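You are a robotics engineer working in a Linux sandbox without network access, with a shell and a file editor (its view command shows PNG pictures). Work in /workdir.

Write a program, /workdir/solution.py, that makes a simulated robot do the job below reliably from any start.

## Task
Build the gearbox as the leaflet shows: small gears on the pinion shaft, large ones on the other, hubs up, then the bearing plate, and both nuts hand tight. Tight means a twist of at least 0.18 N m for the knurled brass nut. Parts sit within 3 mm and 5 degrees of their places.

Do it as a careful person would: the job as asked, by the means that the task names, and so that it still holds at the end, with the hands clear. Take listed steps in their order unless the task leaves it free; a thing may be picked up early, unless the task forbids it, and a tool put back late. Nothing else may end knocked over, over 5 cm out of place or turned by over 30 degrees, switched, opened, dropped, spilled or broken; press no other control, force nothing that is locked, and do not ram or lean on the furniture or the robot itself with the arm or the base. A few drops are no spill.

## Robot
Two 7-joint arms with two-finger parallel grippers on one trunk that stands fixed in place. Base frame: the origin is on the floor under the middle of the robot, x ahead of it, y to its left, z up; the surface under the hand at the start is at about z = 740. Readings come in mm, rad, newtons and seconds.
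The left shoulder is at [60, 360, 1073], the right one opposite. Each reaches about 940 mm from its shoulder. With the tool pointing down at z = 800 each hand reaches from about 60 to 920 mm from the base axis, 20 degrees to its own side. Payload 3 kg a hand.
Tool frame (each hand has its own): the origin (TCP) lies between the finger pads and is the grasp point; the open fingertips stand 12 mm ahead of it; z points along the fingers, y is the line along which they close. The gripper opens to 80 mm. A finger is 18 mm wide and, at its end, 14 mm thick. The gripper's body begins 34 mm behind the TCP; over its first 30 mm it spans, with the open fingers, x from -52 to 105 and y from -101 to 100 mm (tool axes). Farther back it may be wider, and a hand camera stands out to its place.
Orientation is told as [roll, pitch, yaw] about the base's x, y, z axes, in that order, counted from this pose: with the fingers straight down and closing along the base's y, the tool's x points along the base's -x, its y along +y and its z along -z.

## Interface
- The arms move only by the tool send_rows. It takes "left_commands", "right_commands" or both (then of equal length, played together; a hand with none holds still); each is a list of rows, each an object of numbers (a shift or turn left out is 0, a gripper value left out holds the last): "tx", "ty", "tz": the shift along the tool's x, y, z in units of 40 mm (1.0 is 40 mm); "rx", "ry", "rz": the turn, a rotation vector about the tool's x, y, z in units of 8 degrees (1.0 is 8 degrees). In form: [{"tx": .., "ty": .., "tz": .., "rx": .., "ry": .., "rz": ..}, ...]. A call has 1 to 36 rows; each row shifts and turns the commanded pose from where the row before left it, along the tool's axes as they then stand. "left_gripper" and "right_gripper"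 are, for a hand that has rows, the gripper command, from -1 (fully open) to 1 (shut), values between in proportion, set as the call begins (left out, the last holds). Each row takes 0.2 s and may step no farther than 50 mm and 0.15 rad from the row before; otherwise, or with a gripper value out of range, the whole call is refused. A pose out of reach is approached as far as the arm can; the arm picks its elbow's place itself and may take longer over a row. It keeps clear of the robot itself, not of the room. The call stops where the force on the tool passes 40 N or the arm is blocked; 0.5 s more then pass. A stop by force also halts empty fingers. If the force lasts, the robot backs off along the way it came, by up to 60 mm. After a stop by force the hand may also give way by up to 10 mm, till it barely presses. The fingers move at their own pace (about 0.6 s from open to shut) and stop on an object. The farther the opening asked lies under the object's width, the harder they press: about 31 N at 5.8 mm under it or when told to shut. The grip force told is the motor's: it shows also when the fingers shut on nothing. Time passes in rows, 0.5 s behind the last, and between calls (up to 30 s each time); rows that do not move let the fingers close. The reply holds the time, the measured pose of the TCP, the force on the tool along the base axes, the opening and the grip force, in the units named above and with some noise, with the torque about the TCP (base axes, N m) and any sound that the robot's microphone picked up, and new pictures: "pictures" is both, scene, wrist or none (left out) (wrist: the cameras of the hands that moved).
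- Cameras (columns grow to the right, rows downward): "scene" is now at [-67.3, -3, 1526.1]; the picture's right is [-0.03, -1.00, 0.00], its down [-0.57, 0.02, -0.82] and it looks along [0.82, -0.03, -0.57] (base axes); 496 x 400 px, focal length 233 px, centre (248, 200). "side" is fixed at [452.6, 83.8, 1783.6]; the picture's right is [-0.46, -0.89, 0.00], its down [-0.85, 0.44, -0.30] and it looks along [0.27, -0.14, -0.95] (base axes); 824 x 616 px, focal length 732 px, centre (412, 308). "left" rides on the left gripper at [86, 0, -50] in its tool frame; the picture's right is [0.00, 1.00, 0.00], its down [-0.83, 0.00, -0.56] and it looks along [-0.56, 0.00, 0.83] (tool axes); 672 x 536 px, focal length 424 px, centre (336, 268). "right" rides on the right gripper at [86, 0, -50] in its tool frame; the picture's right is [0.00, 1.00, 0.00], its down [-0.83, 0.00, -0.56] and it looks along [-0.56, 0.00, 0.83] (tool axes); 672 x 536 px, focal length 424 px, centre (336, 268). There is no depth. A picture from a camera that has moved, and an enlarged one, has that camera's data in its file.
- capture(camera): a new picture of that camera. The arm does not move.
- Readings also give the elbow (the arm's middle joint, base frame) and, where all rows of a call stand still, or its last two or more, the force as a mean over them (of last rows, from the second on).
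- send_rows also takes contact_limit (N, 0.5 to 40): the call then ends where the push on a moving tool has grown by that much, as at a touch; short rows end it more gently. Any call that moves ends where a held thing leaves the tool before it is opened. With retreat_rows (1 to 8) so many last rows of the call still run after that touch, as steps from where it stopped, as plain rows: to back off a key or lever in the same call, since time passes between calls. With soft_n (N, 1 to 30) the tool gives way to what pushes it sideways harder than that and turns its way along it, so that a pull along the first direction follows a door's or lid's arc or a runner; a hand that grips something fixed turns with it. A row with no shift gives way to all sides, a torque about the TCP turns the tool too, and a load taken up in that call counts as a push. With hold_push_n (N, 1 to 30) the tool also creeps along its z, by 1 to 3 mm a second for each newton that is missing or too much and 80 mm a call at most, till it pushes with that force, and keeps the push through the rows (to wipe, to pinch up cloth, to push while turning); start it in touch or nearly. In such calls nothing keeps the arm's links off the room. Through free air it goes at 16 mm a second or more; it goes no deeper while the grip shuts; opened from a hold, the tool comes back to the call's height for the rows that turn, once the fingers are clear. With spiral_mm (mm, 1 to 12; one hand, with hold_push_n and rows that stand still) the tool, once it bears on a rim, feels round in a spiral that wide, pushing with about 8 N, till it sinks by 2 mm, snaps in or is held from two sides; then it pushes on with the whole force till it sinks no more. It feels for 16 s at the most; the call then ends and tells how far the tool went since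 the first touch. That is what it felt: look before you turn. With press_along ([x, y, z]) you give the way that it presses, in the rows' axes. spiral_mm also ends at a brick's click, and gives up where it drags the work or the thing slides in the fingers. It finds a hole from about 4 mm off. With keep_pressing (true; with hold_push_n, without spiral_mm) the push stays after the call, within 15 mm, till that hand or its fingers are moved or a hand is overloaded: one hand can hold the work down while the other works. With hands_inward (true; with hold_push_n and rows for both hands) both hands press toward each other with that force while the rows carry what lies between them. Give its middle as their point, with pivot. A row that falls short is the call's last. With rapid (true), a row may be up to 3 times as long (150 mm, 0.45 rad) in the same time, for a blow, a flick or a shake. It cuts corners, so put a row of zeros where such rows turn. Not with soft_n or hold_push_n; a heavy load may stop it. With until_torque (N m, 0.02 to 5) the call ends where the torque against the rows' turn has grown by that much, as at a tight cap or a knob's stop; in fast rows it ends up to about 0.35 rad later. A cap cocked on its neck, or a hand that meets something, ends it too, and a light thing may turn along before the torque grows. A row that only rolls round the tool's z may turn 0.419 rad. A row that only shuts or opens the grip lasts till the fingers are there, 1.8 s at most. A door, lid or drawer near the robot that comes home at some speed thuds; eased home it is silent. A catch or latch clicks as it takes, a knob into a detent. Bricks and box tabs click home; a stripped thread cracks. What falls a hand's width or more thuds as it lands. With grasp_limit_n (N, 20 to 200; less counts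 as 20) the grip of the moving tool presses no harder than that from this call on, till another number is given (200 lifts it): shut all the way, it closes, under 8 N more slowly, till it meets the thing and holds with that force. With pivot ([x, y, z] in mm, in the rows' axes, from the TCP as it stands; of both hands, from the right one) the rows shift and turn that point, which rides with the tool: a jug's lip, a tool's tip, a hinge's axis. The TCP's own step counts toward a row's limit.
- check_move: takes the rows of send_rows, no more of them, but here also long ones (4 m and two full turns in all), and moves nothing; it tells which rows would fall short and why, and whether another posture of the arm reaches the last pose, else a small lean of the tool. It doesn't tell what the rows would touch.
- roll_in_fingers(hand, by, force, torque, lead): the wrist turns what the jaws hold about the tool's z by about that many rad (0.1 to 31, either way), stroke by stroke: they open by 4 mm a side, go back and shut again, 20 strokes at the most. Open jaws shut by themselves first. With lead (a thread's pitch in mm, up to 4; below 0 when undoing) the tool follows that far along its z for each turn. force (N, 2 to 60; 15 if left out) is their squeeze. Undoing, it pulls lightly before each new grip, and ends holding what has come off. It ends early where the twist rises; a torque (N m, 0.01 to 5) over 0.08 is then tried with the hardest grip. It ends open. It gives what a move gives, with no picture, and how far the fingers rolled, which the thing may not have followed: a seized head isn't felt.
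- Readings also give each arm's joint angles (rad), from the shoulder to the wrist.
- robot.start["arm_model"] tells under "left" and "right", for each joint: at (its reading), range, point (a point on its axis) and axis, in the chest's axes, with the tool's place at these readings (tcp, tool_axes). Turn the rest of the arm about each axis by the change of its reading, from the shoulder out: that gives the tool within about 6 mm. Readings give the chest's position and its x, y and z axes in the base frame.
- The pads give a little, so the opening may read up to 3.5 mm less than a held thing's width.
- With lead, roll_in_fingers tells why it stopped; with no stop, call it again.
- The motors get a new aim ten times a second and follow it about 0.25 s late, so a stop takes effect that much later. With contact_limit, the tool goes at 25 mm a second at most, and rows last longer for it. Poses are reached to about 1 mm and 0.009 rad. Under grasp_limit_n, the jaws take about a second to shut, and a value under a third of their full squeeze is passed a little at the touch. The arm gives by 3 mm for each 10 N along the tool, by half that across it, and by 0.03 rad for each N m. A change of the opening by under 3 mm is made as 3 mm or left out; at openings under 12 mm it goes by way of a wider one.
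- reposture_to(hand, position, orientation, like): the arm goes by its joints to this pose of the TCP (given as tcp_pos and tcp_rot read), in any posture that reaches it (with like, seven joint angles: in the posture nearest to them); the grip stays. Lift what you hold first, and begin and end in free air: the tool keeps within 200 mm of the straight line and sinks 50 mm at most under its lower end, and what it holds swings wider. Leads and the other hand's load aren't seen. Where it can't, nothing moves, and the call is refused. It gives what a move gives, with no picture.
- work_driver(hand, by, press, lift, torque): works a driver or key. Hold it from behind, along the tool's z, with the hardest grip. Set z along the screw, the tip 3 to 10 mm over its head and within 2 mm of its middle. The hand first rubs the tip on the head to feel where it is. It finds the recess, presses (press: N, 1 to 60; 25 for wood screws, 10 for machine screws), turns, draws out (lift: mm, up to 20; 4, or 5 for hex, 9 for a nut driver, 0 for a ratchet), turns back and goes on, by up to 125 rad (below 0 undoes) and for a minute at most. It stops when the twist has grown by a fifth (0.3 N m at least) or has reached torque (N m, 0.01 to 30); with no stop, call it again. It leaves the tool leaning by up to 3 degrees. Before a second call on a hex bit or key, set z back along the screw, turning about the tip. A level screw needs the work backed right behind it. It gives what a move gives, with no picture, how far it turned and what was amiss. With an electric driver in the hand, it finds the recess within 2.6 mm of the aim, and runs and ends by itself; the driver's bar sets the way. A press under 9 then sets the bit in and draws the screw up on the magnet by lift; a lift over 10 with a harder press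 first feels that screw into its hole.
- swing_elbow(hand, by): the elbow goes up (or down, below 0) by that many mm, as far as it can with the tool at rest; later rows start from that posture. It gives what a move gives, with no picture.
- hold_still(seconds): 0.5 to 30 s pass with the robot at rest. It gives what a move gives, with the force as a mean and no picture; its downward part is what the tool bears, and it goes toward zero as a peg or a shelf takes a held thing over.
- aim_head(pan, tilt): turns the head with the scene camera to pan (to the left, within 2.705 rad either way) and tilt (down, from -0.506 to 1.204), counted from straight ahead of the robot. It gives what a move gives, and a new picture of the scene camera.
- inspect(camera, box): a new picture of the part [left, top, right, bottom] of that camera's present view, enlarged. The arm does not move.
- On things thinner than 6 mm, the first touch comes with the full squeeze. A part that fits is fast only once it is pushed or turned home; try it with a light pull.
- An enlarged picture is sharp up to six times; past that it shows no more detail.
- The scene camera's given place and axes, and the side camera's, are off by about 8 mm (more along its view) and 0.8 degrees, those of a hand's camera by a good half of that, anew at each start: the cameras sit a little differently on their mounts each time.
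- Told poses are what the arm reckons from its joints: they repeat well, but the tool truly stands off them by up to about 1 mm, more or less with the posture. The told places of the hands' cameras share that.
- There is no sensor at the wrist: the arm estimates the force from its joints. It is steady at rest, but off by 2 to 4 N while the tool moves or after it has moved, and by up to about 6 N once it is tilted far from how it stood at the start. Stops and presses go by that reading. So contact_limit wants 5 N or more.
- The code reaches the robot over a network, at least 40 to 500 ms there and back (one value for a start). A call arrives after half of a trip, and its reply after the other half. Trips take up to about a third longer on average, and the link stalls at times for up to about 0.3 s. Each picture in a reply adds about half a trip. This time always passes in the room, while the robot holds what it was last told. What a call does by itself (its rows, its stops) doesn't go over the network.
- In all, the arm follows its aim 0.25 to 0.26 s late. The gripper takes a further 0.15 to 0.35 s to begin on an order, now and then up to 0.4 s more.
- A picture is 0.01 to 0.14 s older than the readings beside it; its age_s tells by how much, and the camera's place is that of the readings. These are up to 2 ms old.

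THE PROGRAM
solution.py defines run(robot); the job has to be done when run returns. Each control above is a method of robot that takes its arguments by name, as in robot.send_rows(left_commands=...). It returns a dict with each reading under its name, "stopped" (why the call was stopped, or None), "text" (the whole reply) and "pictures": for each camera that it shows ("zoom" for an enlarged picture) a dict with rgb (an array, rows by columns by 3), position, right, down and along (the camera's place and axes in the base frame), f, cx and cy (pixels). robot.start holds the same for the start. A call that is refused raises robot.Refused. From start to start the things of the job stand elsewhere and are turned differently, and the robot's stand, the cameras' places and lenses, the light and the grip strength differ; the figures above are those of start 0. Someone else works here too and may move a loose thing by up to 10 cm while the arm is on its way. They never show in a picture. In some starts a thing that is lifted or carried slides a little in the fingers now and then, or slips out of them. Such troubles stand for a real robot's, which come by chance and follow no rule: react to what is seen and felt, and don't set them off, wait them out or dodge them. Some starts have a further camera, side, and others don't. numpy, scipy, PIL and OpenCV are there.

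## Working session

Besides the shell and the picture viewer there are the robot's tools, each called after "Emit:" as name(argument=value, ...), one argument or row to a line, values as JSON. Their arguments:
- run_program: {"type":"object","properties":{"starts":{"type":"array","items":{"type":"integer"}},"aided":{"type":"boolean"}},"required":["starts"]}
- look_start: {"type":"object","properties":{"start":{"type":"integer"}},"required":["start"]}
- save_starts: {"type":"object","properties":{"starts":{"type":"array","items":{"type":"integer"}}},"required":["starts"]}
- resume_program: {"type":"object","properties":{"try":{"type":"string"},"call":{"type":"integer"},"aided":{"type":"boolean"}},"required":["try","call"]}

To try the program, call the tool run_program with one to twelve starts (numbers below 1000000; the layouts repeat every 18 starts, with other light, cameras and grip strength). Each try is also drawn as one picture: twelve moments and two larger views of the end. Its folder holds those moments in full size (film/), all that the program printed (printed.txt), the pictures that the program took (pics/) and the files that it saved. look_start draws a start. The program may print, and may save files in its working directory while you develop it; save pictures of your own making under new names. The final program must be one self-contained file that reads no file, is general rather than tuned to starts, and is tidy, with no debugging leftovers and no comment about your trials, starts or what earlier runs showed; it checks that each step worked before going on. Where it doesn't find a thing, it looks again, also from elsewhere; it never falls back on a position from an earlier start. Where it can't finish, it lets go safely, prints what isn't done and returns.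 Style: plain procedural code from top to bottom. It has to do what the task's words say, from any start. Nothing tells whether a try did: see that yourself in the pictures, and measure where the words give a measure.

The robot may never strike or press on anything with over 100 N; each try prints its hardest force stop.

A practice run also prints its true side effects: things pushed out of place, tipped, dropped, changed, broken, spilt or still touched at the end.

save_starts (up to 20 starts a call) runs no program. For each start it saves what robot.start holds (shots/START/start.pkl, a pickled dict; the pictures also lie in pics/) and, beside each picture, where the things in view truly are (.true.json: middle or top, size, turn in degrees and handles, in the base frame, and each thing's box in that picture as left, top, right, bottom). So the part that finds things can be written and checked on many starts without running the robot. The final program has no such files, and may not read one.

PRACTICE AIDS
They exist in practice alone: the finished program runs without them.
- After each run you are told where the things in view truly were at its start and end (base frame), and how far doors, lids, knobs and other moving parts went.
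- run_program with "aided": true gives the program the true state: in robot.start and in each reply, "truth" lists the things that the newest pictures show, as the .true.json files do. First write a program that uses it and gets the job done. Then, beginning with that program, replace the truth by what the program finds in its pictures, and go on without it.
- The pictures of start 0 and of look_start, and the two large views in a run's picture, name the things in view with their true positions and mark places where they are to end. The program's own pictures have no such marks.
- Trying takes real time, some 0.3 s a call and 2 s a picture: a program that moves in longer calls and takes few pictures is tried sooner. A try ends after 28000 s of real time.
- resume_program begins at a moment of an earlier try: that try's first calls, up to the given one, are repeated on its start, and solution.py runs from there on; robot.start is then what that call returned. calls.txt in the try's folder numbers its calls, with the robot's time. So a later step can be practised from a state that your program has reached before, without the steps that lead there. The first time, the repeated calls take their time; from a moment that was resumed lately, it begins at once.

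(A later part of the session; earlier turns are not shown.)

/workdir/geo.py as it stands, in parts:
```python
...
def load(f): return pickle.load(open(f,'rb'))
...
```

View /workdir/pics/a.png

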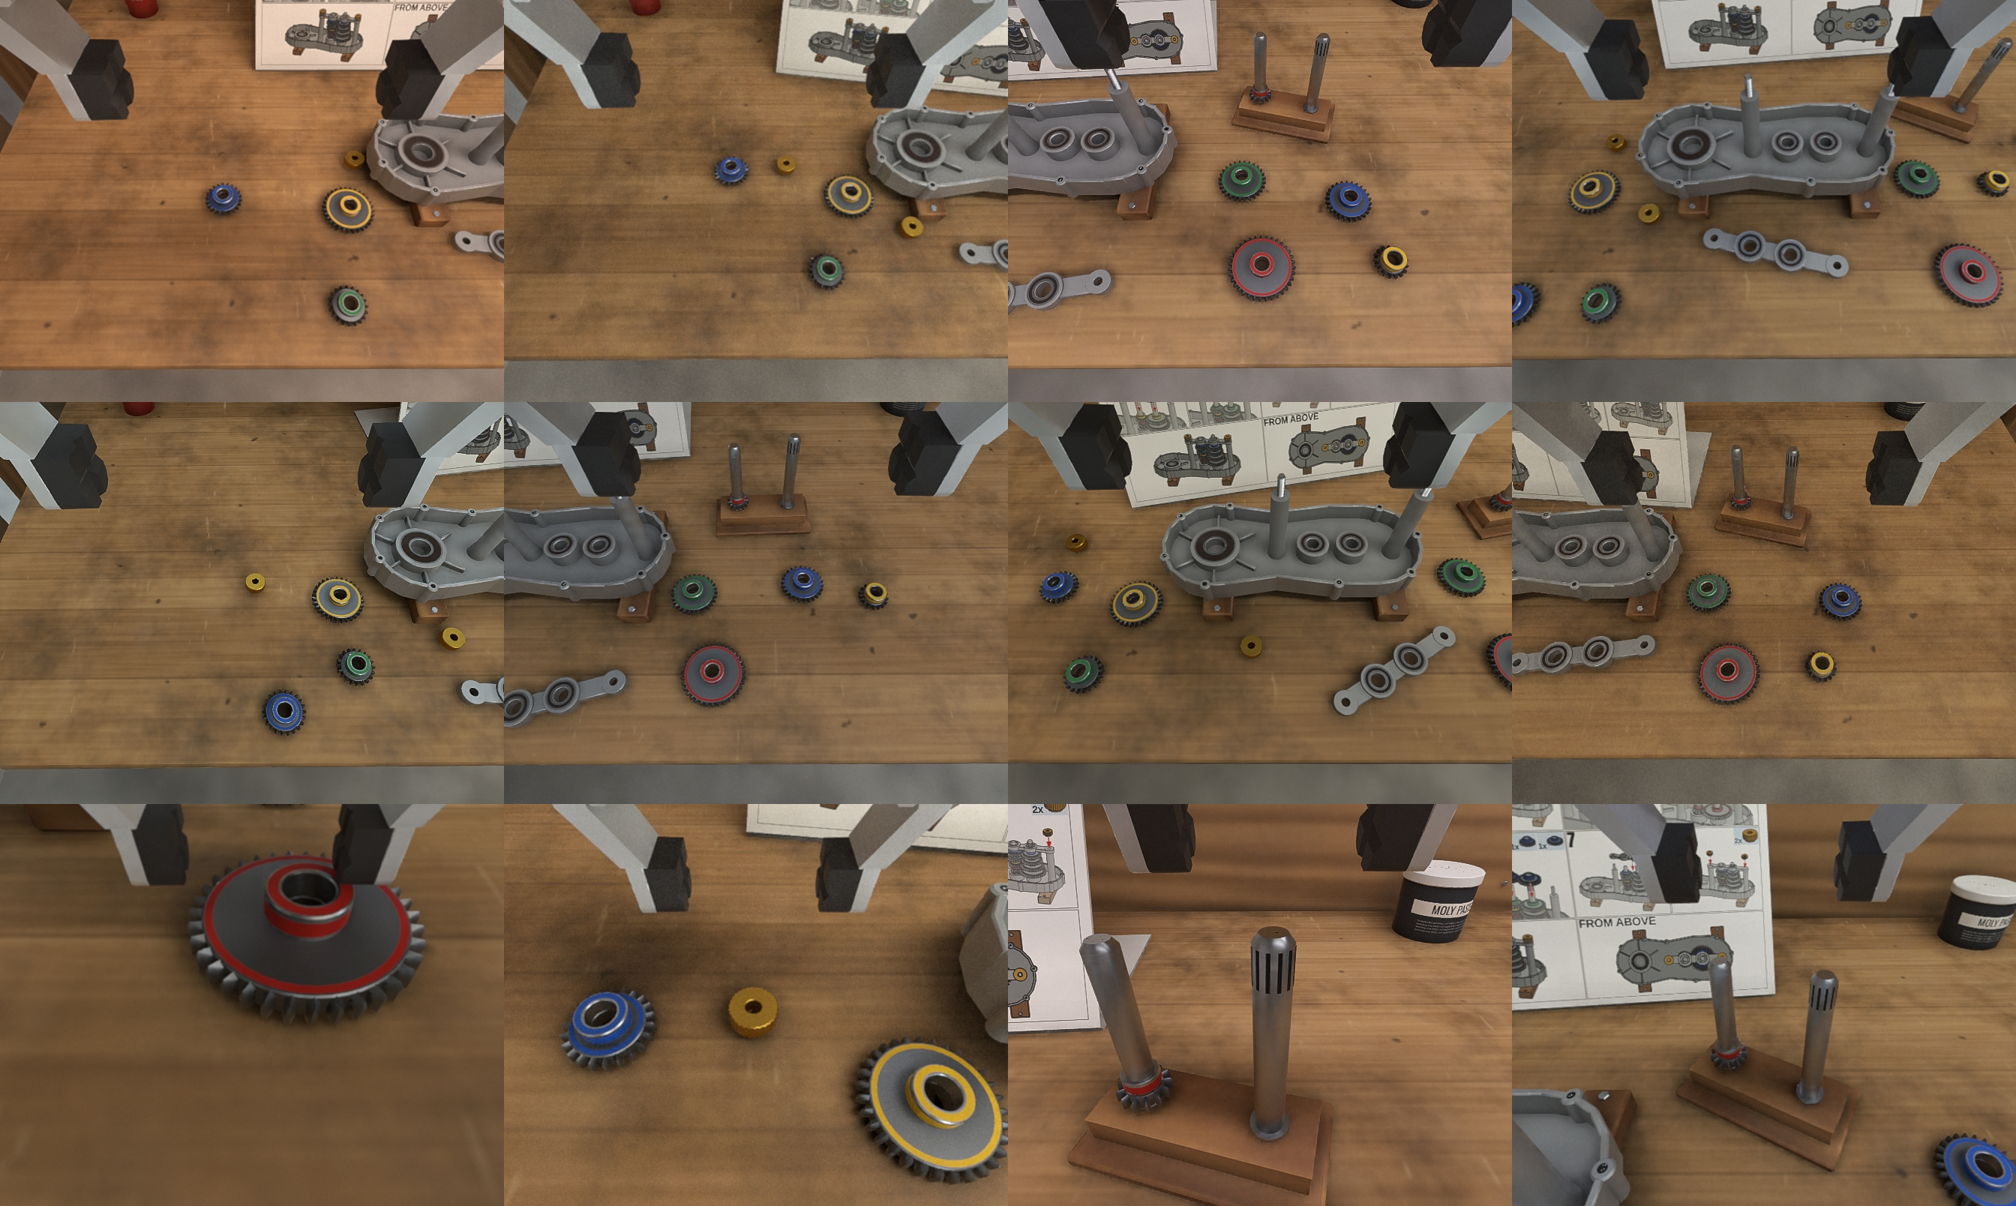

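```bash
cd /workdir && ls && cat geo.py && cat lib1.py && cat mont.py && cat list_truth.py
```

```text
d0.npy
geo.py
h18.py
lib0.py
lib1.py
list_truth.py
mont.py
pics
runs
shots
solution.py
start0
import numpy as np, pickle, cv2
from scipy.optimize import least_squares
from scipy.spatial.transform import Rotation as Rot
from scipy import ndimage as ni
def load(f): return pickle.load(open(f,'rb'))
def cam(p,d=np.zeros(6)):
    A=np.array([p['right'],p['down'],p['along']]).T
    U,_,V=np.linalg.svd(A);A=U@V
    return p['position']+A@d[:3], A@Rot.from_rotvec(d[3:6]).as_matrix()
def proj(p,X,d=np.zeros(6)):
    c,A=cam(p,d);q=(np.asarray(X,float)-c)@A
    return np.stack([p['f']*q[...,0]/q[...,2]+p['cx'],p['f']*q[...,1]/q[...,2]+p['cy']],-1)
def back(p,uv,z,d=np.zeros(6)):
    c,A=cam(p,d);uv=np.asarray(uv,float)
    r=np.stack([(uv[...,0]-p['cx'])/p['f'],(uv[...,1]-p['cy'])/p['f'],np.ones(uv.shape[:-1])],-1)@A.T
    return c+r*((z-c[2])/r[...,2])[...,None]
def samp(img,uv):
    return ni.map_coordinates(img,[uv[...,1]-.5,uv[...,0]-.5],order=1,mode='nearest')
def rect(p,cx,cy,z,hx,hy,s=0.25,d=np.zeros(6)):
    xs=cx-np.arange(-hx,hx,s)-s/2;ys=cy-np.arange(-hy,hy,s)-s/2
    X=np.stack(list(np.meshgrid(xs,ys,indexing='ij'))+[np.full((len(xs),len(ys)),z)],-1)
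    uv=(proj(p,X,d)-.5).astype(np.float32)
    return cv2.remap(p['rgb'],uv[...,0],uv[...,1],cv2.INTER_CUBIC)
import numpy as np, pickle, time
from scipy.spatial.transform import Rotation as Rot
from PIL import Image
R0=np.diag([-1.,1.,-1.])
S={}
def rmat(rpy): return Rot.from_euler('xyz',rpy).as_matrix()@R0
def pose(h,r=None):
    r=r or S['r']
    return np.array(r[h+'_tcp_pos'],float), rmat(r[h+'_tcp_rot'])
def rows_to(p,R,p1,R1,step=45,turn=0.13):
    rv=Rot.from_matrix(R.T@R1).as_rotvec()
    n=max(1,int(np.ceil(max(np.linalg.norm(p1-p)/step,np.linalg.norm(rv)/turn))))
    out=[];Rk=R
    for i in range(n):
        t=Rk.T@((p1-p)/n)/40; w=np.degrees(rv/n)/8
        out.append(dict(tx=t[0],ty=t[1],tz=t[2],rx=w[0],ry=w[1],rz=w[2]))
        Rk=Rk@Rot.from_rotvec(rv/n).as_matrix()
    return [{k:float(v) for k,v in o.items()} for o in out]
def go(robot,h,p1,rpy=(0,0,0),step=45,grip=None,**kw):
    p,R=pose(h)
    rows=rows_to(p,R,np.array(p1,float),rmat(rpy),step)
    while rows:
        a={h+'_commands':rows[:36]}
        if grip is not None: a[h+'_gripper']=grip
        r=robot.send_rows(**a,**kw); S['r']=r; rows=rows[36:]
    print('go',h,np.round(p1,1),np.round(rpy,3),'->',r[h+'_tcp_pos'],r[h+'_tcp_rot'],r[h+'_ft_force'],r['stopped'],'t',r['time_s'])
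    return r
def keep(name,pic):
    pickle.dump(pic,open(name+'.pkl','wb')); Image.fromarray(pic['rgb']).save(name+'.png')
def still(robot,h,n=2,**kw):
    r=robot.send_rows(**{h+'_commands':[dict(tx=0)]*n},**kw); S['r']=r
    print('  still',r[h+'_tcp_pos'],r[h+'_tcp_rot'],r[h+'_ft_force'],r[h+'_gripper_width'],r[h+'_finger_force'],r['time_s'])
    return r
def snap(robot,h,name,cam=None):
    r=still(robot,h,pictures='wrist' if cam is None else 'none')
    if cam: r=robot.capture(camera=cam)
    p=r['pictures'][cam or h]; p['tcp']=pose(cam or h); keep(name,p)
def grip(robot,h,w,**kw):
    r=robot.send_rows(**{h+'_commands':[dict(tx=0)],h+'_gripper':float(np.clip(1-w/40,-1,1))},**kw); S['r']=r
    print('  grip',w,r[h+'_tcp_pos'],r[h+'_ft_force'],r[h+'_gripper_width'],r[h+'_finger_force'],r['time_s'],r['stopped'])
    return r
def extra(r):
    return ' | '.join(l for l in r['text'].split('\n') if not l.startswith(('left','right_','time','chest','head')))
C={}
def go(robot,h,p1,rpy=(0,0,0),step=45,grip=None,**kw):
    p,R=pose(h)
    if h in C:
        pc,Rc=C[h]
        p=pc+0.3*(p-pc); R=Rc@Rot.from_rotvec(0.3*Rot.from_matrix(Rc.T@R).as_rotvec()).as_matrix()
    rows=rows_to(p,R,np.array(p1,float),rmat(rpy),step)
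    C[h]=(np.array(p1,float),rmat(rpy))
    while rows:
        a={h+'_commands':rows[:36]}
        if grip is not None: a[h+'_gripper']=1-grip/40
        r=robot.send_rows(**a,**kw); S['r']=r; rows=rows[36:]
        if r['stopped']: C.pop(h); break
    print('go',h[0],np.round(p1,1),np.round(rpy,2),'->',r[h+'_tcp_pos'],r[h+'_tcp_rot'],r[h+'_ft_force'],r[h+'_gripper_width'],(r['stopped'] or '')[:60],'t',r['time_s'])
    return r
def truth(robot,*names):
    r=robot.capture(camera='side')
    print('TRUTH',[(t['name'][:12],t['centre'],t['yaw'],t['tilt']) for t in r.get('truth',[]) if any(n in t['name'] for n in names)])
import sys
from PIL import Image
def mont(files,out,cols=3,rot=180,sc=1.0):
    ims=[Image.open(f).convert('RGB').rotate(rot) for f in files]
    ims=[i.resize((int(i.width*sc),int(i.height*sc)),Image.LANCZOS) for i in ims]
    w=max(i.width for i in ims);h=max(i.height for i in ims)
    W=Image.new('RGB',(w*cols,h*((len(ims)+cols-1)//cols)))
    for k,i in enumerate(ims): W.paste(i,((k%cols)*w,(k//cols)*h))
    W.save(out)
if __name__=='__main__':
    mont(sys.argv[4:],'/workdir/pics/a.png',int(sys.argv[1]),int(sys.argv[2]),float(sys.argv[3]))
import json,glob,pickle,sys
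for s in range(18):
    d=pickle.load(open(f'shots/{s}/start.pkl','rb'))
    th={}
    for f in glob.glob(f'shots/{s}/pics/*.true.json'):
        for t in json.load(open(f))['things']:
            th[(t['name'],tuple(t['centre']))]=t
    print('== start',s,list(d['pictures']),d['left_tcp_pos'],d['right_tcp_pos'],d['chest position'],d['head pan, tilt'],[round(p['f']) for p in d['pictures'].values()])
    print('  '+'; '.join(f"{k[0].replace(' marked gear','')} {[int(c) for c in k[1]]} {int(t['yaw'])}"+(f" sz{t['size']}" if s in(1,2) else '') for k,t in sorted(th.items())))
```

```bash
cd /workdir && cat lib0.py | head -120; cat solution.py; ls runs; ls runs/011_start1 | head -100
```

```text
import numpy as np, pickle, time
from scipy.spatial.transform import Rotation as Rot
from PIL import Image
R0=np.diag([-1.,1.,-1.])
S={}
def rmat(rpy): return Rot.from_euler('xyz',rpy).as_matrix()@R0
def pose(h,r=None):
    r=r or S['r']
    return np.array(r[h+'_tcp_pos'],float), rmat(r[h+'_tcp_rot'])
def rows_to(p,R,p1,R1,step=45,turn=0.13):
    rv=Rot.from_matrix(R.T@R1).as_rotvec()
    n=max(1,int(np.ceil(max(np.linalg.norm(p1-p)/step,np.linalg.norm(rv)/turn))))
    out=[];Rk=R
    for i in range(n):
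        t=Rk.T@((p1-p)/n)/40; w=np.degrees(rv/n)/8
        out.append(dict(tx=t[0],ty=t[1],tz=t[2],rx=w[0],ry=w[1],rz=w[2]))
        Rk=Rk@Rot.from_rotvec(rv/n).as_matrix()
    return [{k:float(v) for k,v in o.items()} for o in out]
def go(robot,h,p1,rpy=(0,0,0),step=45,grip=None,**kw):
    p,R=pose(h)
    rows=rows_to(p,R,np.array(p1,float),rmat(rpy),step)
    while rows:
        a={h+'_commands':rows[:36]}
        if grip is not None: a[h+'_gripper']=grip
        r=robot.send_rows(**a,**kw); S['r']=r; rows=rows[36:]
    print('go',h,np.round(p1,1),np.round(rpy,3),'->',r[h+'_tcp_pos'],r[h+'_tcp_rot'],r[h+'_ft_force'],r['stopped'],'t',r['time_s'])
    return r
def keep(name,pic):
    pickle.dump(pic,open(name+'.pkl','wb')); Image.fromarray(pic['rgb']).save(name+'.png')
def still(robot,h,n=2,**kw):
    r=robot.send_rows(**{h+'_commands':[dict(tx=0)]*n},**kw); S['r']=r
    print('  still',r[h+'_tcp_pos'],r[h+'_tcp_rot'],r[h+'_ft_force'],r[h+'_gripper_width'],r[h+'_finger_force'],r['time_s'])
    return r
def snap(robot,h,name,cam=None):
    r=still(robot,h,pictures='wrist' if cam is None else 'none')
    if cam: r=robot.capture(camera=cam)
    p=r['pictures'][cam or h]; p['tcp']=pose(cam or h); keep(name,p)
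def grip(robot,h,w,**kw):
    r=robot.send_rows(**{h+'_commands':[dict(tx=0)],h+'_gripper':float(np.clip(1-w/40,-1,1))},**kw); S['r']=r
    print('  grip',w,r[h+'_tcp_pos'],r[h+'_ft_force'],r[h+'_gripper_width'],r[h+'_finger_force'],r['time_s'],r['stopped'])
    return r
def extra(r):
    return ' | '.join(l for l in r['text'].split('\n') if not l.startswith(('left','right_','time','chest','head')))
import numpy as np, pickle, time
from scipy.spatial.transform import Rotation as Rot
from PIL import Image
R0=np.diag([-1.,1.,-1.])
S={}
def rmat(rpy): return Rot.from_euler('xyz',rpy).as_matrix()@R0
def pose(h,r=None):
    r=r or S['r']
    return np.array(r[h+'_tcp_pos'],float), rmat(r[h+'_tcp_rot'])
def rows_to(p,R,p1,R1,step=45,turn=0.13):
    rv=Rot.from_matrix(R.T@R1).as_rotvec()
    n=max(1,int(np.ceil(max(np.linalg.norm(p1-p)/step,np.linalg.norm(rv)/turn))))
    out=[];Rk=R
    for i in range(n):
        t=Rk.T@((p1-p)/n)/40; w=np.degrees(rv/n)/8
        out.append(dict(tx=t[0],ty=t[1],tz=t[2],rx=w[0],ry=w[1],rz=w[2]))
        Rk=Rk@Rot.from_rotvec(rv/n).as_matrix()
    return [{k:float(v) for k,v in o.items()} for o in out]
def go(robot,h,p1,rpy=(0,0,0),step=45,grip=None,**kw):
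    p,R=pose(h)
    rows=rows_to(p,R,np.array(p1,float),rmat(rpy),step)
    while rows:
        a={h+'_commands':rows[:36]}
        if grip is not None: a[h+'_gripper']=grip
        r=robot.send_rows(**a,**kw); S['r']=r; rows=rows[36:]
    print('go',h,np.round(p1,1),np.round(rpy,3),'->',r[h+'_tcp_pos'],r[h+'_tcp_rot'],r[h+'_ft_force'],r['stopped'],'t',r['time_s'])
    return r
def keep(name,pic):
    pickle.dump(pic,open(name+'.pkl','wb')); Image.fromarray(pic['rgb']).save(name+'.png')
def still(robot,h,n=2,**kw):
    r=robot.send_rows(**{h+'_commands':[dict(tx=0)]*n},**kw); S['r']=r
    print('  still',r[h+'_tcp_pos'],r[h+'_tcp_rot'],r[h+'_ft_force'],r[h+'_gripper_width'],r[h+'_finger_force'],r['time_s'])
    return r
def snap(robot,h,name,cam=None):
    r=still(robot,h,pictures='wrist' if cam is None else 'none')
    if cam: r=robot.capture(camera=cam)
    p=r['pictures'][cam or h]; p['tcp']=pose(cam or h); keep(name,p)
def grip(robot,h,w,**kw):
    r=robot.send_rows(**{h+'_commands':[dict(tx=0)],h+'_gripper':float(np.clip(1-w/40,-1,1))},**kw); S['r']=r
    print('  grip',w,r[h+'_tcp_pos'],r[h+'_ft_force'],r[h+'_gripper_width'],r[h+'_finger_force'],r['time_s'],r['stopped'])
    return r
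def extra(r):
    return ' | '.join(l for l in r['text'].split('\n') if not l.startswith(('left','right_','time','chest','head')))
C={}
def go(robot,h,p1,rpy=(0,0,0),step=45,grip=None,**kw):
    p,R=pose(h)
    if h in C:
        pc,Rc=C[h]
        p=pc+0.3*(p-pc); R=Rc@Rot.from_rotvec(0.3*Rot.from_matrix(Rc.T@R).as_rotvec()).as_matrix()
    rows=rows_to(p,R,np.array(p1,float),rmat(rpy),step)
    C[h]=(np.array(p1,float),rmat(rpy))
    while rows:
        a={h+'_commands':rows[:36]}
        if grip is not None: a[h+'_gripper']=1-grip/40
        r=robot.send_rows(**a,**kw); S['r']=r; rows=rows[36:]
        if r['stopped']: C.pop(h); break
    print('go',h[0],np.round(p1,1),np.round(rpy,2),'->',r[h+'_tcp_pos'],r[h+'_tcp_rot'],r[h+'_ft_force'],r[h+'_gripper_width'],(r['stopped'] or '')[:60],'t',r['time_s'])
    return r
def truth(robot,*names):
    r=robot.capture(camera='side')
    print('TRUTH',[(t['name'][:12],t['centre'],t['yaw'],t['tilt']) for t in r.get('truth',[]) if any(n in t['name'] for n in names)])
def shot(robot,h,name,p,rpy,grip=None):
    go(robot,h,p,rpy,grip=grip)
    r=robot.send_rows(**{h+'_commands':[{}]},pictures='wrist');S['r']=r
    q=r['pictures'][h];q['tcp']=pose(h);q['truth']=r.get('truth');q['hand']=h;q['w']=r[h+'_gripper_width']
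    pickle.dump(q,open(name+'.pkl','wb'))
    return {t['name']:t for t in r['truth']}
def run(robot):
    S['r']=robot.start
    T={t['name']:t for t in robot.start['truth']}
    go(robot,'right',[520,-380,1050])
    for h,s in (('left',1),('right',-1)):
        x,y=(730,-40) if h=='left' else (745,-70)
        T.update(shot(robot,h,h+'_ov0',[590,s*290,1040],(0,0.1,0),80))
        T.update(shot(robot,h,h+'_ov1',[590,s*20,1040],(0,0.1,0)))
        shot(robot,h,h+'_c0',[x-50,y,1030],(0,0,0))
        shot(robot,h,h+'_c1',[x-40,y,925],(0,-0.4,0))
        shot(robot,h,h+'_c2',[x,y,925],(0,0,-1.2))
        shot(robot,h,h+'_c3',[x,y,925],(0,0,0))
        shot(robot,h,h+'_c4',[x,y,925],(0,0,1.2))
        go(robot,h,[650,s*150,950])
        names=['large yellow marked gear','small green marked gear','small blue marked gear','knurled brass nut'] if h=='left' else ['large red marked gear','small yellow marked gear','large blue marked gear','bearing plate']
        for n in names:
            c=T[n]['centre'];k=n.replace(' marked gear','').replace(' ','_');yaw=0
            if c[0]>770: c=[770,c[1],0]
            if 'plate' in n: yaw=np.radians(T[n]['yaw']+180)
            go(robot,h,[c[0],c[1],930],(0,0,yaw),grip=44)
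            T.update(shot(robot,h,f'{h}_{k}_hi',[c[0],c[1],830 if (abs(c[1]+60)>215 or c[0]<640) else 900],(0,0,yaw)))
            c=T[n]['centre']
            if c[0]<770 and (abs(c[1]+60)>215 or c[0]<640):
                shot(robot,h,f'{h}_{k}_lo',[c[0],c[1],765],(0,0,yaw))
                go(robot,h,[c[0],c[1],930],(0,0,yaw))
        if h=='right':
            c=np.array(T['pinion shaft']['centre'])/2+np.array(T['splined shaft']['centre'])/2
            shot(robot,h,'rack0',[c[0]-60,c[1],940],(0,-0.3,0))
            for n in ('pinion shaft','splined shaft'):
                c=T[n]['centre'];shot(robot,h,'rack_'+n[:3],[c[0]-10,c[1],905],(0,-0.35,0),44)
            go(robot,h,[700,-300,950])
        go(robot,h,[520,s*380,1000])
002_start1
003_start0
004_start0
005_start0
006_start0
007_start0
008_start0
009_start0
010_start0
011_start1
011_start13
011_start2
011_start3
011_start4
011_start5
011_start6
011_start7
calls.txt
film
film.png
left_c0.pkl
left_c1.pkl
left_c2.pkl
left_c3.pkl
left_c4.pkl
left_knurled_brass_nut_hi.pkl
left_large_yellow_hi.pkl
left_large_yellow_lo.pkl
left_ov0.pkl
left_ov1.pkl
left_small_blue_hi.pkl
left_small_blue_lo.pkl
left_small_green_hi.pkl
left_small_green_lo.pkl
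pics
printed.txt
rack0.pkl
rack_pin.pkl
rack_spl.pkl
right_bearing_plate_hi.pkl
right_c0.pkl
right_c1.pkl
right_c2.pkl
right_c3.pkl
right_c4.pkl
right_large_blue_hi.pkl
right_large_red_hi.pkl
right_large_red_lo.pkl
right_ov0.pkl
right_ov1.pkl
right_small_yellow_hi.pkl
right_small_yellow_lo.pkl
solution.py
```

View /workdir/start0/pics/000_side.png

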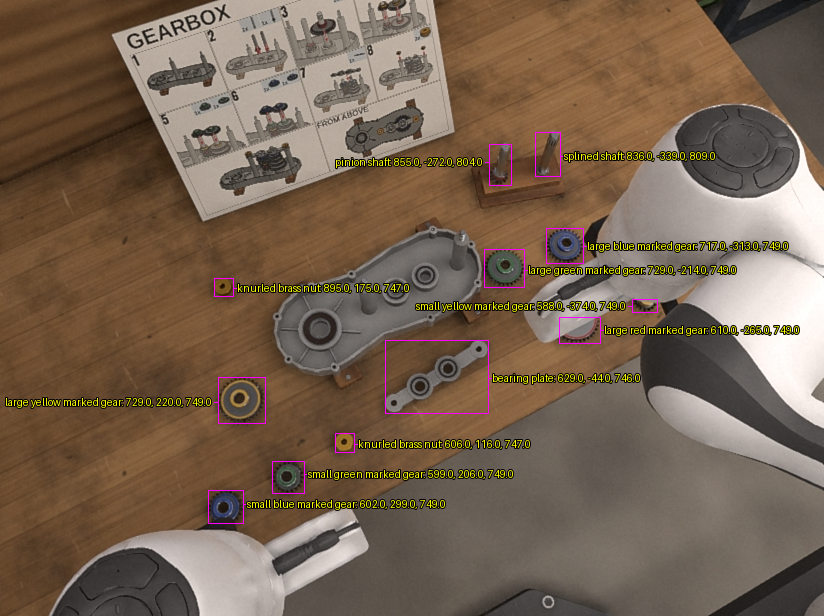

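```bash
cd /workdir && python list_truth.py | sed 's/knurled //; s/ shaft//g' | cut -c1-900; cat h18.py
```

```text
== start 0 ['scene', 'right', 'left', 'side'] [477.2, 222.2, 1153.3] [560.2, -187.7, 1111.1] [-0.1, -0.0, 1072.8] [-0.031, 0.607] [233, 424, 424, 732]
  bearing plate [629, -44, 746] -85; brass nut [606, 116, 747] -13; knurled brass nut [895, 175, 747] -5; large blue [717, -313, 749] -157; large green [729, -214, 749] -147; large red [610, -265, 749] -63; large yellow [729, 220, 749] -114; pinion [855, -272, 804] -106; small blue [602, 299, 749] 171; small green [599, 206, 749] 134; small yellow [588, -374, 749] 106; splined [836, -339, 809] -106
== start 1 ['scene', 'right', 'left', 'side'] [573.2, 306.9, 1142.8] [628.6, -265.6, 1099.3] [0.2, -0.0, 1072.9] [-0.063, 0.754] [244, 424, 424, 742]
  bearing plate [644, -37, 746] -98 sz[172.0, 38.0, 12.0]; brass nut [580, -33, 747] 10 sz[26.0, 26.0, 14.0]; knurled brass nut [773, 150, 747] 13 sz[26.0, 26.0, 14.0]; large blue [786, -346, 749] -142 sz[56.0, 55.0, 18.0]; large green [780, -245, 749] -171 sz[60.0, 60.0, 18.0]; large red [609, -213, 749] -58 sz[74.0, 74.0, 18.0]; large yellow [698, 169, 749] -106 sz[65.0, 66.0, 18.0]; pinion [887, -235, 804] -87 sz[29.0, 30.0, 112.0]; block [888, -270, 752] -87 sz[136.0, 72.0, 24.0]; small blue [714, 327, 749] 152 sz[48.0, 47.0, 18.0]; small green [581, 186, 749] 140 sz[44.0, 44.0, 18.0]; small yellow [629, -318, 749] 63 sz[37.0, 38.0, 18.0]; splined [890, -305, 809] -87 sz[21.0, 21.0, 122.0]
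== start 2 ['scene', 'right', 'left', 'side'] [575.3, 198.4, 1132.6] [586.8, -173.9, 1062.7] [-0.0, 0.0, 1072.9] [0.03, 0.775] [199, 424, 424, 736]
  bearing plate [625, -40, 746] -94 sz[172.0, 38.0, 12.0]; brass nut [663, 96, 747] 0 sz[26.0, 26.0, 14.0]; knurled brass nut [757, 246, 747] -9 sz[26.0, 26.0, 14.0]; large blue [725, -373, 749] 167 sz[56.0, 55.0, 18.0]; large green [719, -245, 749] -136 sz[60.0, 60.0, 18.0]; large red [605, -259, 749] -48 sz[74.0, 74.0, 18.0]; large yellow [711, 165, 749] -76 sz[65.0, 66.0, 18.0]; pinion [844, -264, 804] -73 sz[29.0, 30.0, 112.0]; block [854, -297, 752] -73 sz[136.0, 72.0, 24.0]; small blue [750, 320, 749] 140 sz[48.0, 47.0, 18.0]; small green [610, 206, 749] 101 sz[44.0, 44.0, 18.0]; small yellow [577, -361, 749] 85 sz[37.0, 38.0, 18.0]; splined [864, -330, 809] -73 sz[21.0, 21.0, 122.0]
== start 3 ['scene', 'right', 'left', 'side'] [487.1, 192.4, 1054.0] [523.7, -195.6, 1119.8] [-0.1, -0.1, 1072.9] [0.059, 0.565] [213, 424, 424, 784]
  bearing plate [589, -43, 746] -80; brass nut [625, 102, 747] -19; knurled brass nut [706, 267, 747] 18; large blue [698, -392, 749] 177; large green [728, -263, 749] -121; large red [617, -287, 749] -60; large yellow [728, 180, 749] -128; pinion [848, -287, 804] -105; small blue [624, 312, 749] 120; small green [594, 200, 749] 121; small yellow [622, -428, 749] 104; splined [830, -354, 809] -105
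== start 4 ['scene', 'right', 'left', 'side'] [475.5, 252.1, 1046.9] [655.7, -197.3, 1129.2] [0.1, -0.0, 1073.0] [0.021, 0.75] [190, 424, 424, 570]
  bearing plate [630, -28, 746] -104; brass nut [680, 125, 747] 6; knurled brass nut [792, 191, 747] -1; large blue [788, -403, 749] 175; large green [732, -218, 749] -138; large red [604, -246, 749] -57; large yellow [716, 205, 749] -122; pinion [869, -232, 804] -117; block [853, -263, 752] -117; small blue [574, 254, 749] 152; small green [574, 162, 749] 131; small yellow [723, -315, 749] 101; splined [837, -294, 809] -117
== start 5 ['scene', 'right', 'left', 'side'] [616.5, 296.4, 1079.6] [503.7, -256.1, 1073.3] [0.0, 0.0, 1073.2] [-0.058, 0.768] [215, 424, 424, 641]
  bearing plate [588, -26, 746] -92; brass nut [652, 51, 747] 15; knurled brass nut [731, 281, 747] 0; large blue [739, -384, 749] 164; large green [728, -232, 749] -144; large red [617, -220, 749] -68; large yellow [709, 176, 749] -86; pinion [866, -289, 804] -95; small blue [572, 252, 749] 155; small green [621, 168, 749] 122; small yellow [658, -422, 749] 111; splined [860, -359, 809] -95
== start 6 ['scene', 'right', 'left', 'side'] [471.0, 232.7, 1111.8] [578.0, -213.7, 1091.6] [0.1, 0.1, 1072.9] [-0.094, 0.778] [190, 424, 424, 688]
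  bearing plate [581, -60, 746] -74; brass nut [672, 162, 747] 16; knurled brass nut [842, 118, 747] 8; large blue [729, -348, 749] -137; large green [715, -208, 749] -137; large red [610, -239, 749] -86; large yellow [740, 202, 749] -95; pinion [848, -262, 804] -88; block [849, -297, 752] -88; small blue [592, 286, 749] 168; small green [653, 92, 749] 99; small yellow [710, -437, 749] 88; splined [851, -332, 809] -88
== start 7 ['scene', 'right', 'left', 'side'] [572.4, 261.3, 1145.0] [542.8, -291.4, 1149.7] [0.0, -0.1, 1073.1] [-0.054, 0.773] [236, 424, 424, 735]
  bearing plate [615, -134, 746] -59; brass nut [640, 29, 747] 19; knurled brass nut [794, 275, 747] -27; large blue [736, -395, 749] -142; large green [738, -245, 749] -118; large red [621, -278, 749] -81; large yellow [700, 175, 749] -91; pinion [844, -318, 804] -78; small blue [724, 280, 749] 141; small green [609, 217, 749] 101; small yellow [611, -364, 749] 130; splined [859, -386, 809] -78
== start 8 ['scene', 'right', 'left', 'side'] [526.1, 275.5, 1079.2] [567.5, -187.4, 1062.8] [-0.0, 0.0, 1073.0] [0.012, 0.759] [196, 424, 424, 769]
  bearing plate [573, -37, 746] -81; brass nut [688, 13, 747] 21; knurled brass nut [778, 220, 747] -13; large blue [725, -377, 749] -157; large green [735, -238, 749] -161; large red [622, -242, 749] -53; large yellow [706, 182, 749] -89; pinion [841, -244, 804] -95; block [838, -279, 752] -95; small blue [716, 302, 749] 157; small green [602, 210, 749] 136; small yellow [623, -345, 749] 112; splined [835, -314, 809] -95
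== start 9 ['scene', 'right', 'left', 'side'] [611.1, 277.4, 1108.7] [545.1, -287.1, 1085.2] [-0.1, 0.1, 1072.9] [0.0, 0.738] [222, 424, 424, 654]
  bearing plate [591, -54, 746] -78; brass nut [596, 73, 747] -28; knurled brass nut [831, 201, 747] -6; large blue [746, -359, 749] -163; large green [737, -238, 749] -157; large red [609, -250, 749] -81; large yellow [690, 167, 749] -79; pinion [842, -288, 804] -88; small blue [641, 259, 749] 159; small green [573, 165, 749] 125; small yellow [635, -360, 749] 101; splined [845, -358, 809] -88
== start 10 ['scene', 'right', 'left', 'side'] [523.5, 213.9, 1054.9] [485.8, -177.2, 1090.3] [0.0, -0.1, 1072.9] [-0.021, 0.766] [216, 424, 424, 729]
  bearing plate [649, -64, 746] -93; brass nut [554, -9, 747] 10; knurled brass nut [870, 242, 747] 36; large blue [705, -372, 749] -160; large green [773, -217, 749] -156; large red [608, -238, 749] -37; large yellow [728, 193, 749] -105; pinion [836, -325, 804] -89; small blue [652, 300, 749] 164; small green [627, 219, 749] 133; small yellow [579, -403, 749] 89; splined [838, -395, 809] -89
== start 11 ['scene', 'right', 'left', 'side'] [483.6, 217.3, 1065.6] [552.1, -304.5, 1135.9] [0.1, 0.1, 1073.1] [0.023, 0.777] [200, 424, 424, 713]
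  bearing plate [627, -106, 746] -115; brass nut [621, 137, 747] 21; knurled brass nut [866, 121, 747] 30; large blue [741, -362, 749] -165; large green [737, -249, 749] -152; large red [617, -253, 749] -100; large yellow [722, 174, 749] -132; pinion [849, -276, 804] -90; small blue [662, 291, 749] -177; small green [598, 200, 749] 152; small yellow [621, -345, 749] 95; splined [849, -346, 809] -90
== start 12 ['scene', 'right', 'left', 'side'] [599.3, 264.2, 1090.2] [478.8, -194.2, 1133.7] [0.0, 0.0, 1072.9] [-0.096, 0.606] [210, 424, 424, 614]
  bearing plate [626, -37, 746] -103; brass nut [552, 4, 747] 7; knurled brass nut [806, 196, 747] 10; large blue [745, -333, 749] 165; large green [711, -206, 749] -151; large red [607, -278, 749] -68; large yellow [733, 302, 749] -121; pinion [844, -243, 804] -95; small blue [723, 188, 749] 177; small green [645, 173, 749] 149; small yellow [678, -425, 749] 99; splined [837, -313, 809] -95
== start 13 ['scene', 'right', 'left', 'side'] [566.8, 228.2, 1107.6] [529.4, -185.3, 1090.6] [0.0, -0.1, 1073.1] [-0.019, 0.744] [193, 424, 424, 774]
  bearing plate [630, -76, 746] -81; brass nut [606, 131, 747] 20; knurled brass nut [829, 134, 747] 15; large blue [703, -391, 749] -173; large green [717, -218, 749] -154; large red [608, -251, 749] -76; large yellow [722, 210, 749] -132; pinion [853, -258, 804] -105; small blue [735, 332, 749] 128; small green [579, 201, 749] 121; small yellow [616, -358, 749] 68; splined [835, -326, 809] -105
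== start 14 ['scene', 'right', 'left', 'side'] [534.9, 281.2, 1145.3] [499.7, -183.9, 1062.2] [0.2, 0.1, 1073.0] [-0.009, 0.576] [228, 424, 424, 646]
  bearing plate [616, -59, 746] -56; brass nut [631, 78, 747] 25; knurled brass nut [699, 144, 747] -35; large blue [715, -390, 749] -145; large green [729, -203, 749] -159; large red [607, -285, 749] -60; large yellow [718, 251, 749] -129; pinion [859, -258, 804] -110; small blue [605, 265, 749] 164; small green [613, 157, 749] 147; small yellow [587, -387, 749] 87; splined [836, -324, 809] -110
== start 15 ['scene', 'right', 'left', 'side'] [515.1, 262.7, 1062.2] [564.4, -177.7, 1056.3] [0.1, 0.2, 1073.1] [-0.024, 0.763] [191, 424, 424, 675]
  bearing plate [629, -70, 746] -114; brass nut [559, 71, 747] 4; knurled brass nut [839, 212, 747] 1; large blue [753, -378, 749] -138; large green [754, -245, 749] -170; large red [622, -233, 749] -51; large yellow [746, 201, 749] -83; pinion [877, -315, 804] -84; small blue [682, 319, 749] -173; small green [635, 204, 749] 150; small yellow [660, -364, 749] 65; splined [885, -384, 809] -84
== start 16 ['scene', 'right', 'left', 'side'] [532.6, 285.4, 1110.3] [613.7, -243.1, 1136.8] [-0.1, -0.0, 1073.1] [-0.038, 0.744] [232, 424, 424, 816]
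  bearing plate [636, -53, 746] -121; brass nut [615, 83, 747] -5; knurled brass nut [780, 267, 747] 0; large blue [728, -340, 749] -153; large green [727, -205, 749] -169; large red [595, -260, 749] -74; large yellow [719, 183, 749] -77; pinion [884, -173, 804] -87; small blue [721, 337, 749] 130; small green [634, 207, 749] 140; small yellow [639, -381, 749] 122; splined [888, -242, 809] -87
== start 17 ['scene', 'right', 'left', 'side'] [519.0, 270.4, 1150.0] [596.6, -319.3, 1147.8] [0.0, -0.0, 1073.1] [-0.094, 0.759] [210, 424, 424, 647]
  bearing plate [616, -66, 746] -82; brass nut [661, 81, 747] -18; knurled brass nut [844, 211, 747] -33; large blue [739, -341, 749] -160; large green [720, -243, 749] -142; large red [606, -283, 749] -66; large yellow [708, 169, 749] -109; pinion [848, -305, 804] -68; small blue [724, 274, 749] 171; small green [609, 223, 749] 137; small yellow [587, -373, 749] 90; splined [874, -370, 809] -68
from geo import *
from PIL import Image
def ringk(r0,r1,s,m=2.5):
    n=int((r1+m)/s)+1;y,x=np.mgrid[-n:n+1,-n:n+1]*s;r=np.hypot(x,y)
    a=((r>=r0)&(r<=r1)).astype(np.float32);b=(((r>r1)&(r<=r1+m))|((r<r0)&(r>r0-m))).astype(np.float32)
    return b/b.sum()-a/a.sum()
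ims=[]
for s in range(18):
    d=load(f'shots/{s}/start.pkl');p=d['pictures']['side']
    im=rect(p,760,-30,789,120,220,1.0);g=np.log(im.astype(np.float32).mean(2)+10)
    a=cv2.filter2D(g,-1,ringk(11.35,14.35,1));b=cv2.filter2D(g,-1,ringk(17,26,1,4))
    best=(-9,)
    for th in np.radians(np.arange(-30,30,1.)):
        u=np.array([-np.sin(th),np.cos(th)])
        sc=a+ni.shift(a,u*48,order=1)+ni.shift(ni.maximum_filter(b,9),u*168,order=1)
        i=np.unravel_index(sc.argmax(),sc.shape)
        if sc.max()>best[0]: best=(sc.max(),np.array([760+120-i[0]-.5,-30+220-i[1]-.5]),th,u)
    c,u=best[1],best[3]
    print(s,round(best[0],2),c,round(np.degrees(best[2])),'reach R', [round(np.hypot(*(c+u*k-[60,-360]))) for k in(-54,0,48,92)],'L',[round(np.hypot(*(c+u*k-[60,360]))) for k in(-54,0,48,92)])
    ims.append(rect(p,800,-30,745,330,520,2.0))
W=np.vstack([np.hstack(ims[i*3:i*3+3]) for i in range(6)]);Image.fromarray(W).save('pics/a.png')
```

```bash
cd /workdir && cat > pk2png.py <<'E'
import sys,pickle
from PIL import Image
def mont(files,out,cols=3,rot=180,sc=1.0):
    ims=[Image.fromarray(pickle.load(open(f,'rb'))['rgb']).rotate(rot) for f in files]
    ims=[i.resize((int(i.width*sc),int(i.height*sc)),Image.LANCZOS) for i in ims]
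    w=max(i.width for i in ims);h=max(i.height for i in ims)
    W=Image.new('RGB',(w*cols,h*((len(ims)+cols-1)//cols)))
    for k,i in enumerate(ims): W.paste(i,((k%cols)*w,(k//cols)*h))
    W.save(out)
if __name__=='__main__':
    mont(sys.argv[4:],'/workdir/pics/a.png',int(sys.argv[1]),int(sys.argv[2]),float(sys.argv[3]))
E
d=runs/011_start4; python pk2png.py 3 180 0.8 $d/left_ov0.pkl $d/left_c0.pkl $d/right_ov0.pkl $d/left_large_yellow_hi.pkl $d/left_small_green_lo.pkl $d/right_small_yellow_hi.pkl $d/rack0.pkl $d/right_bearing_plate_hi.pkl $d/left_knurled_brass_nut_hi.pkl
```

```text
(no output)
```

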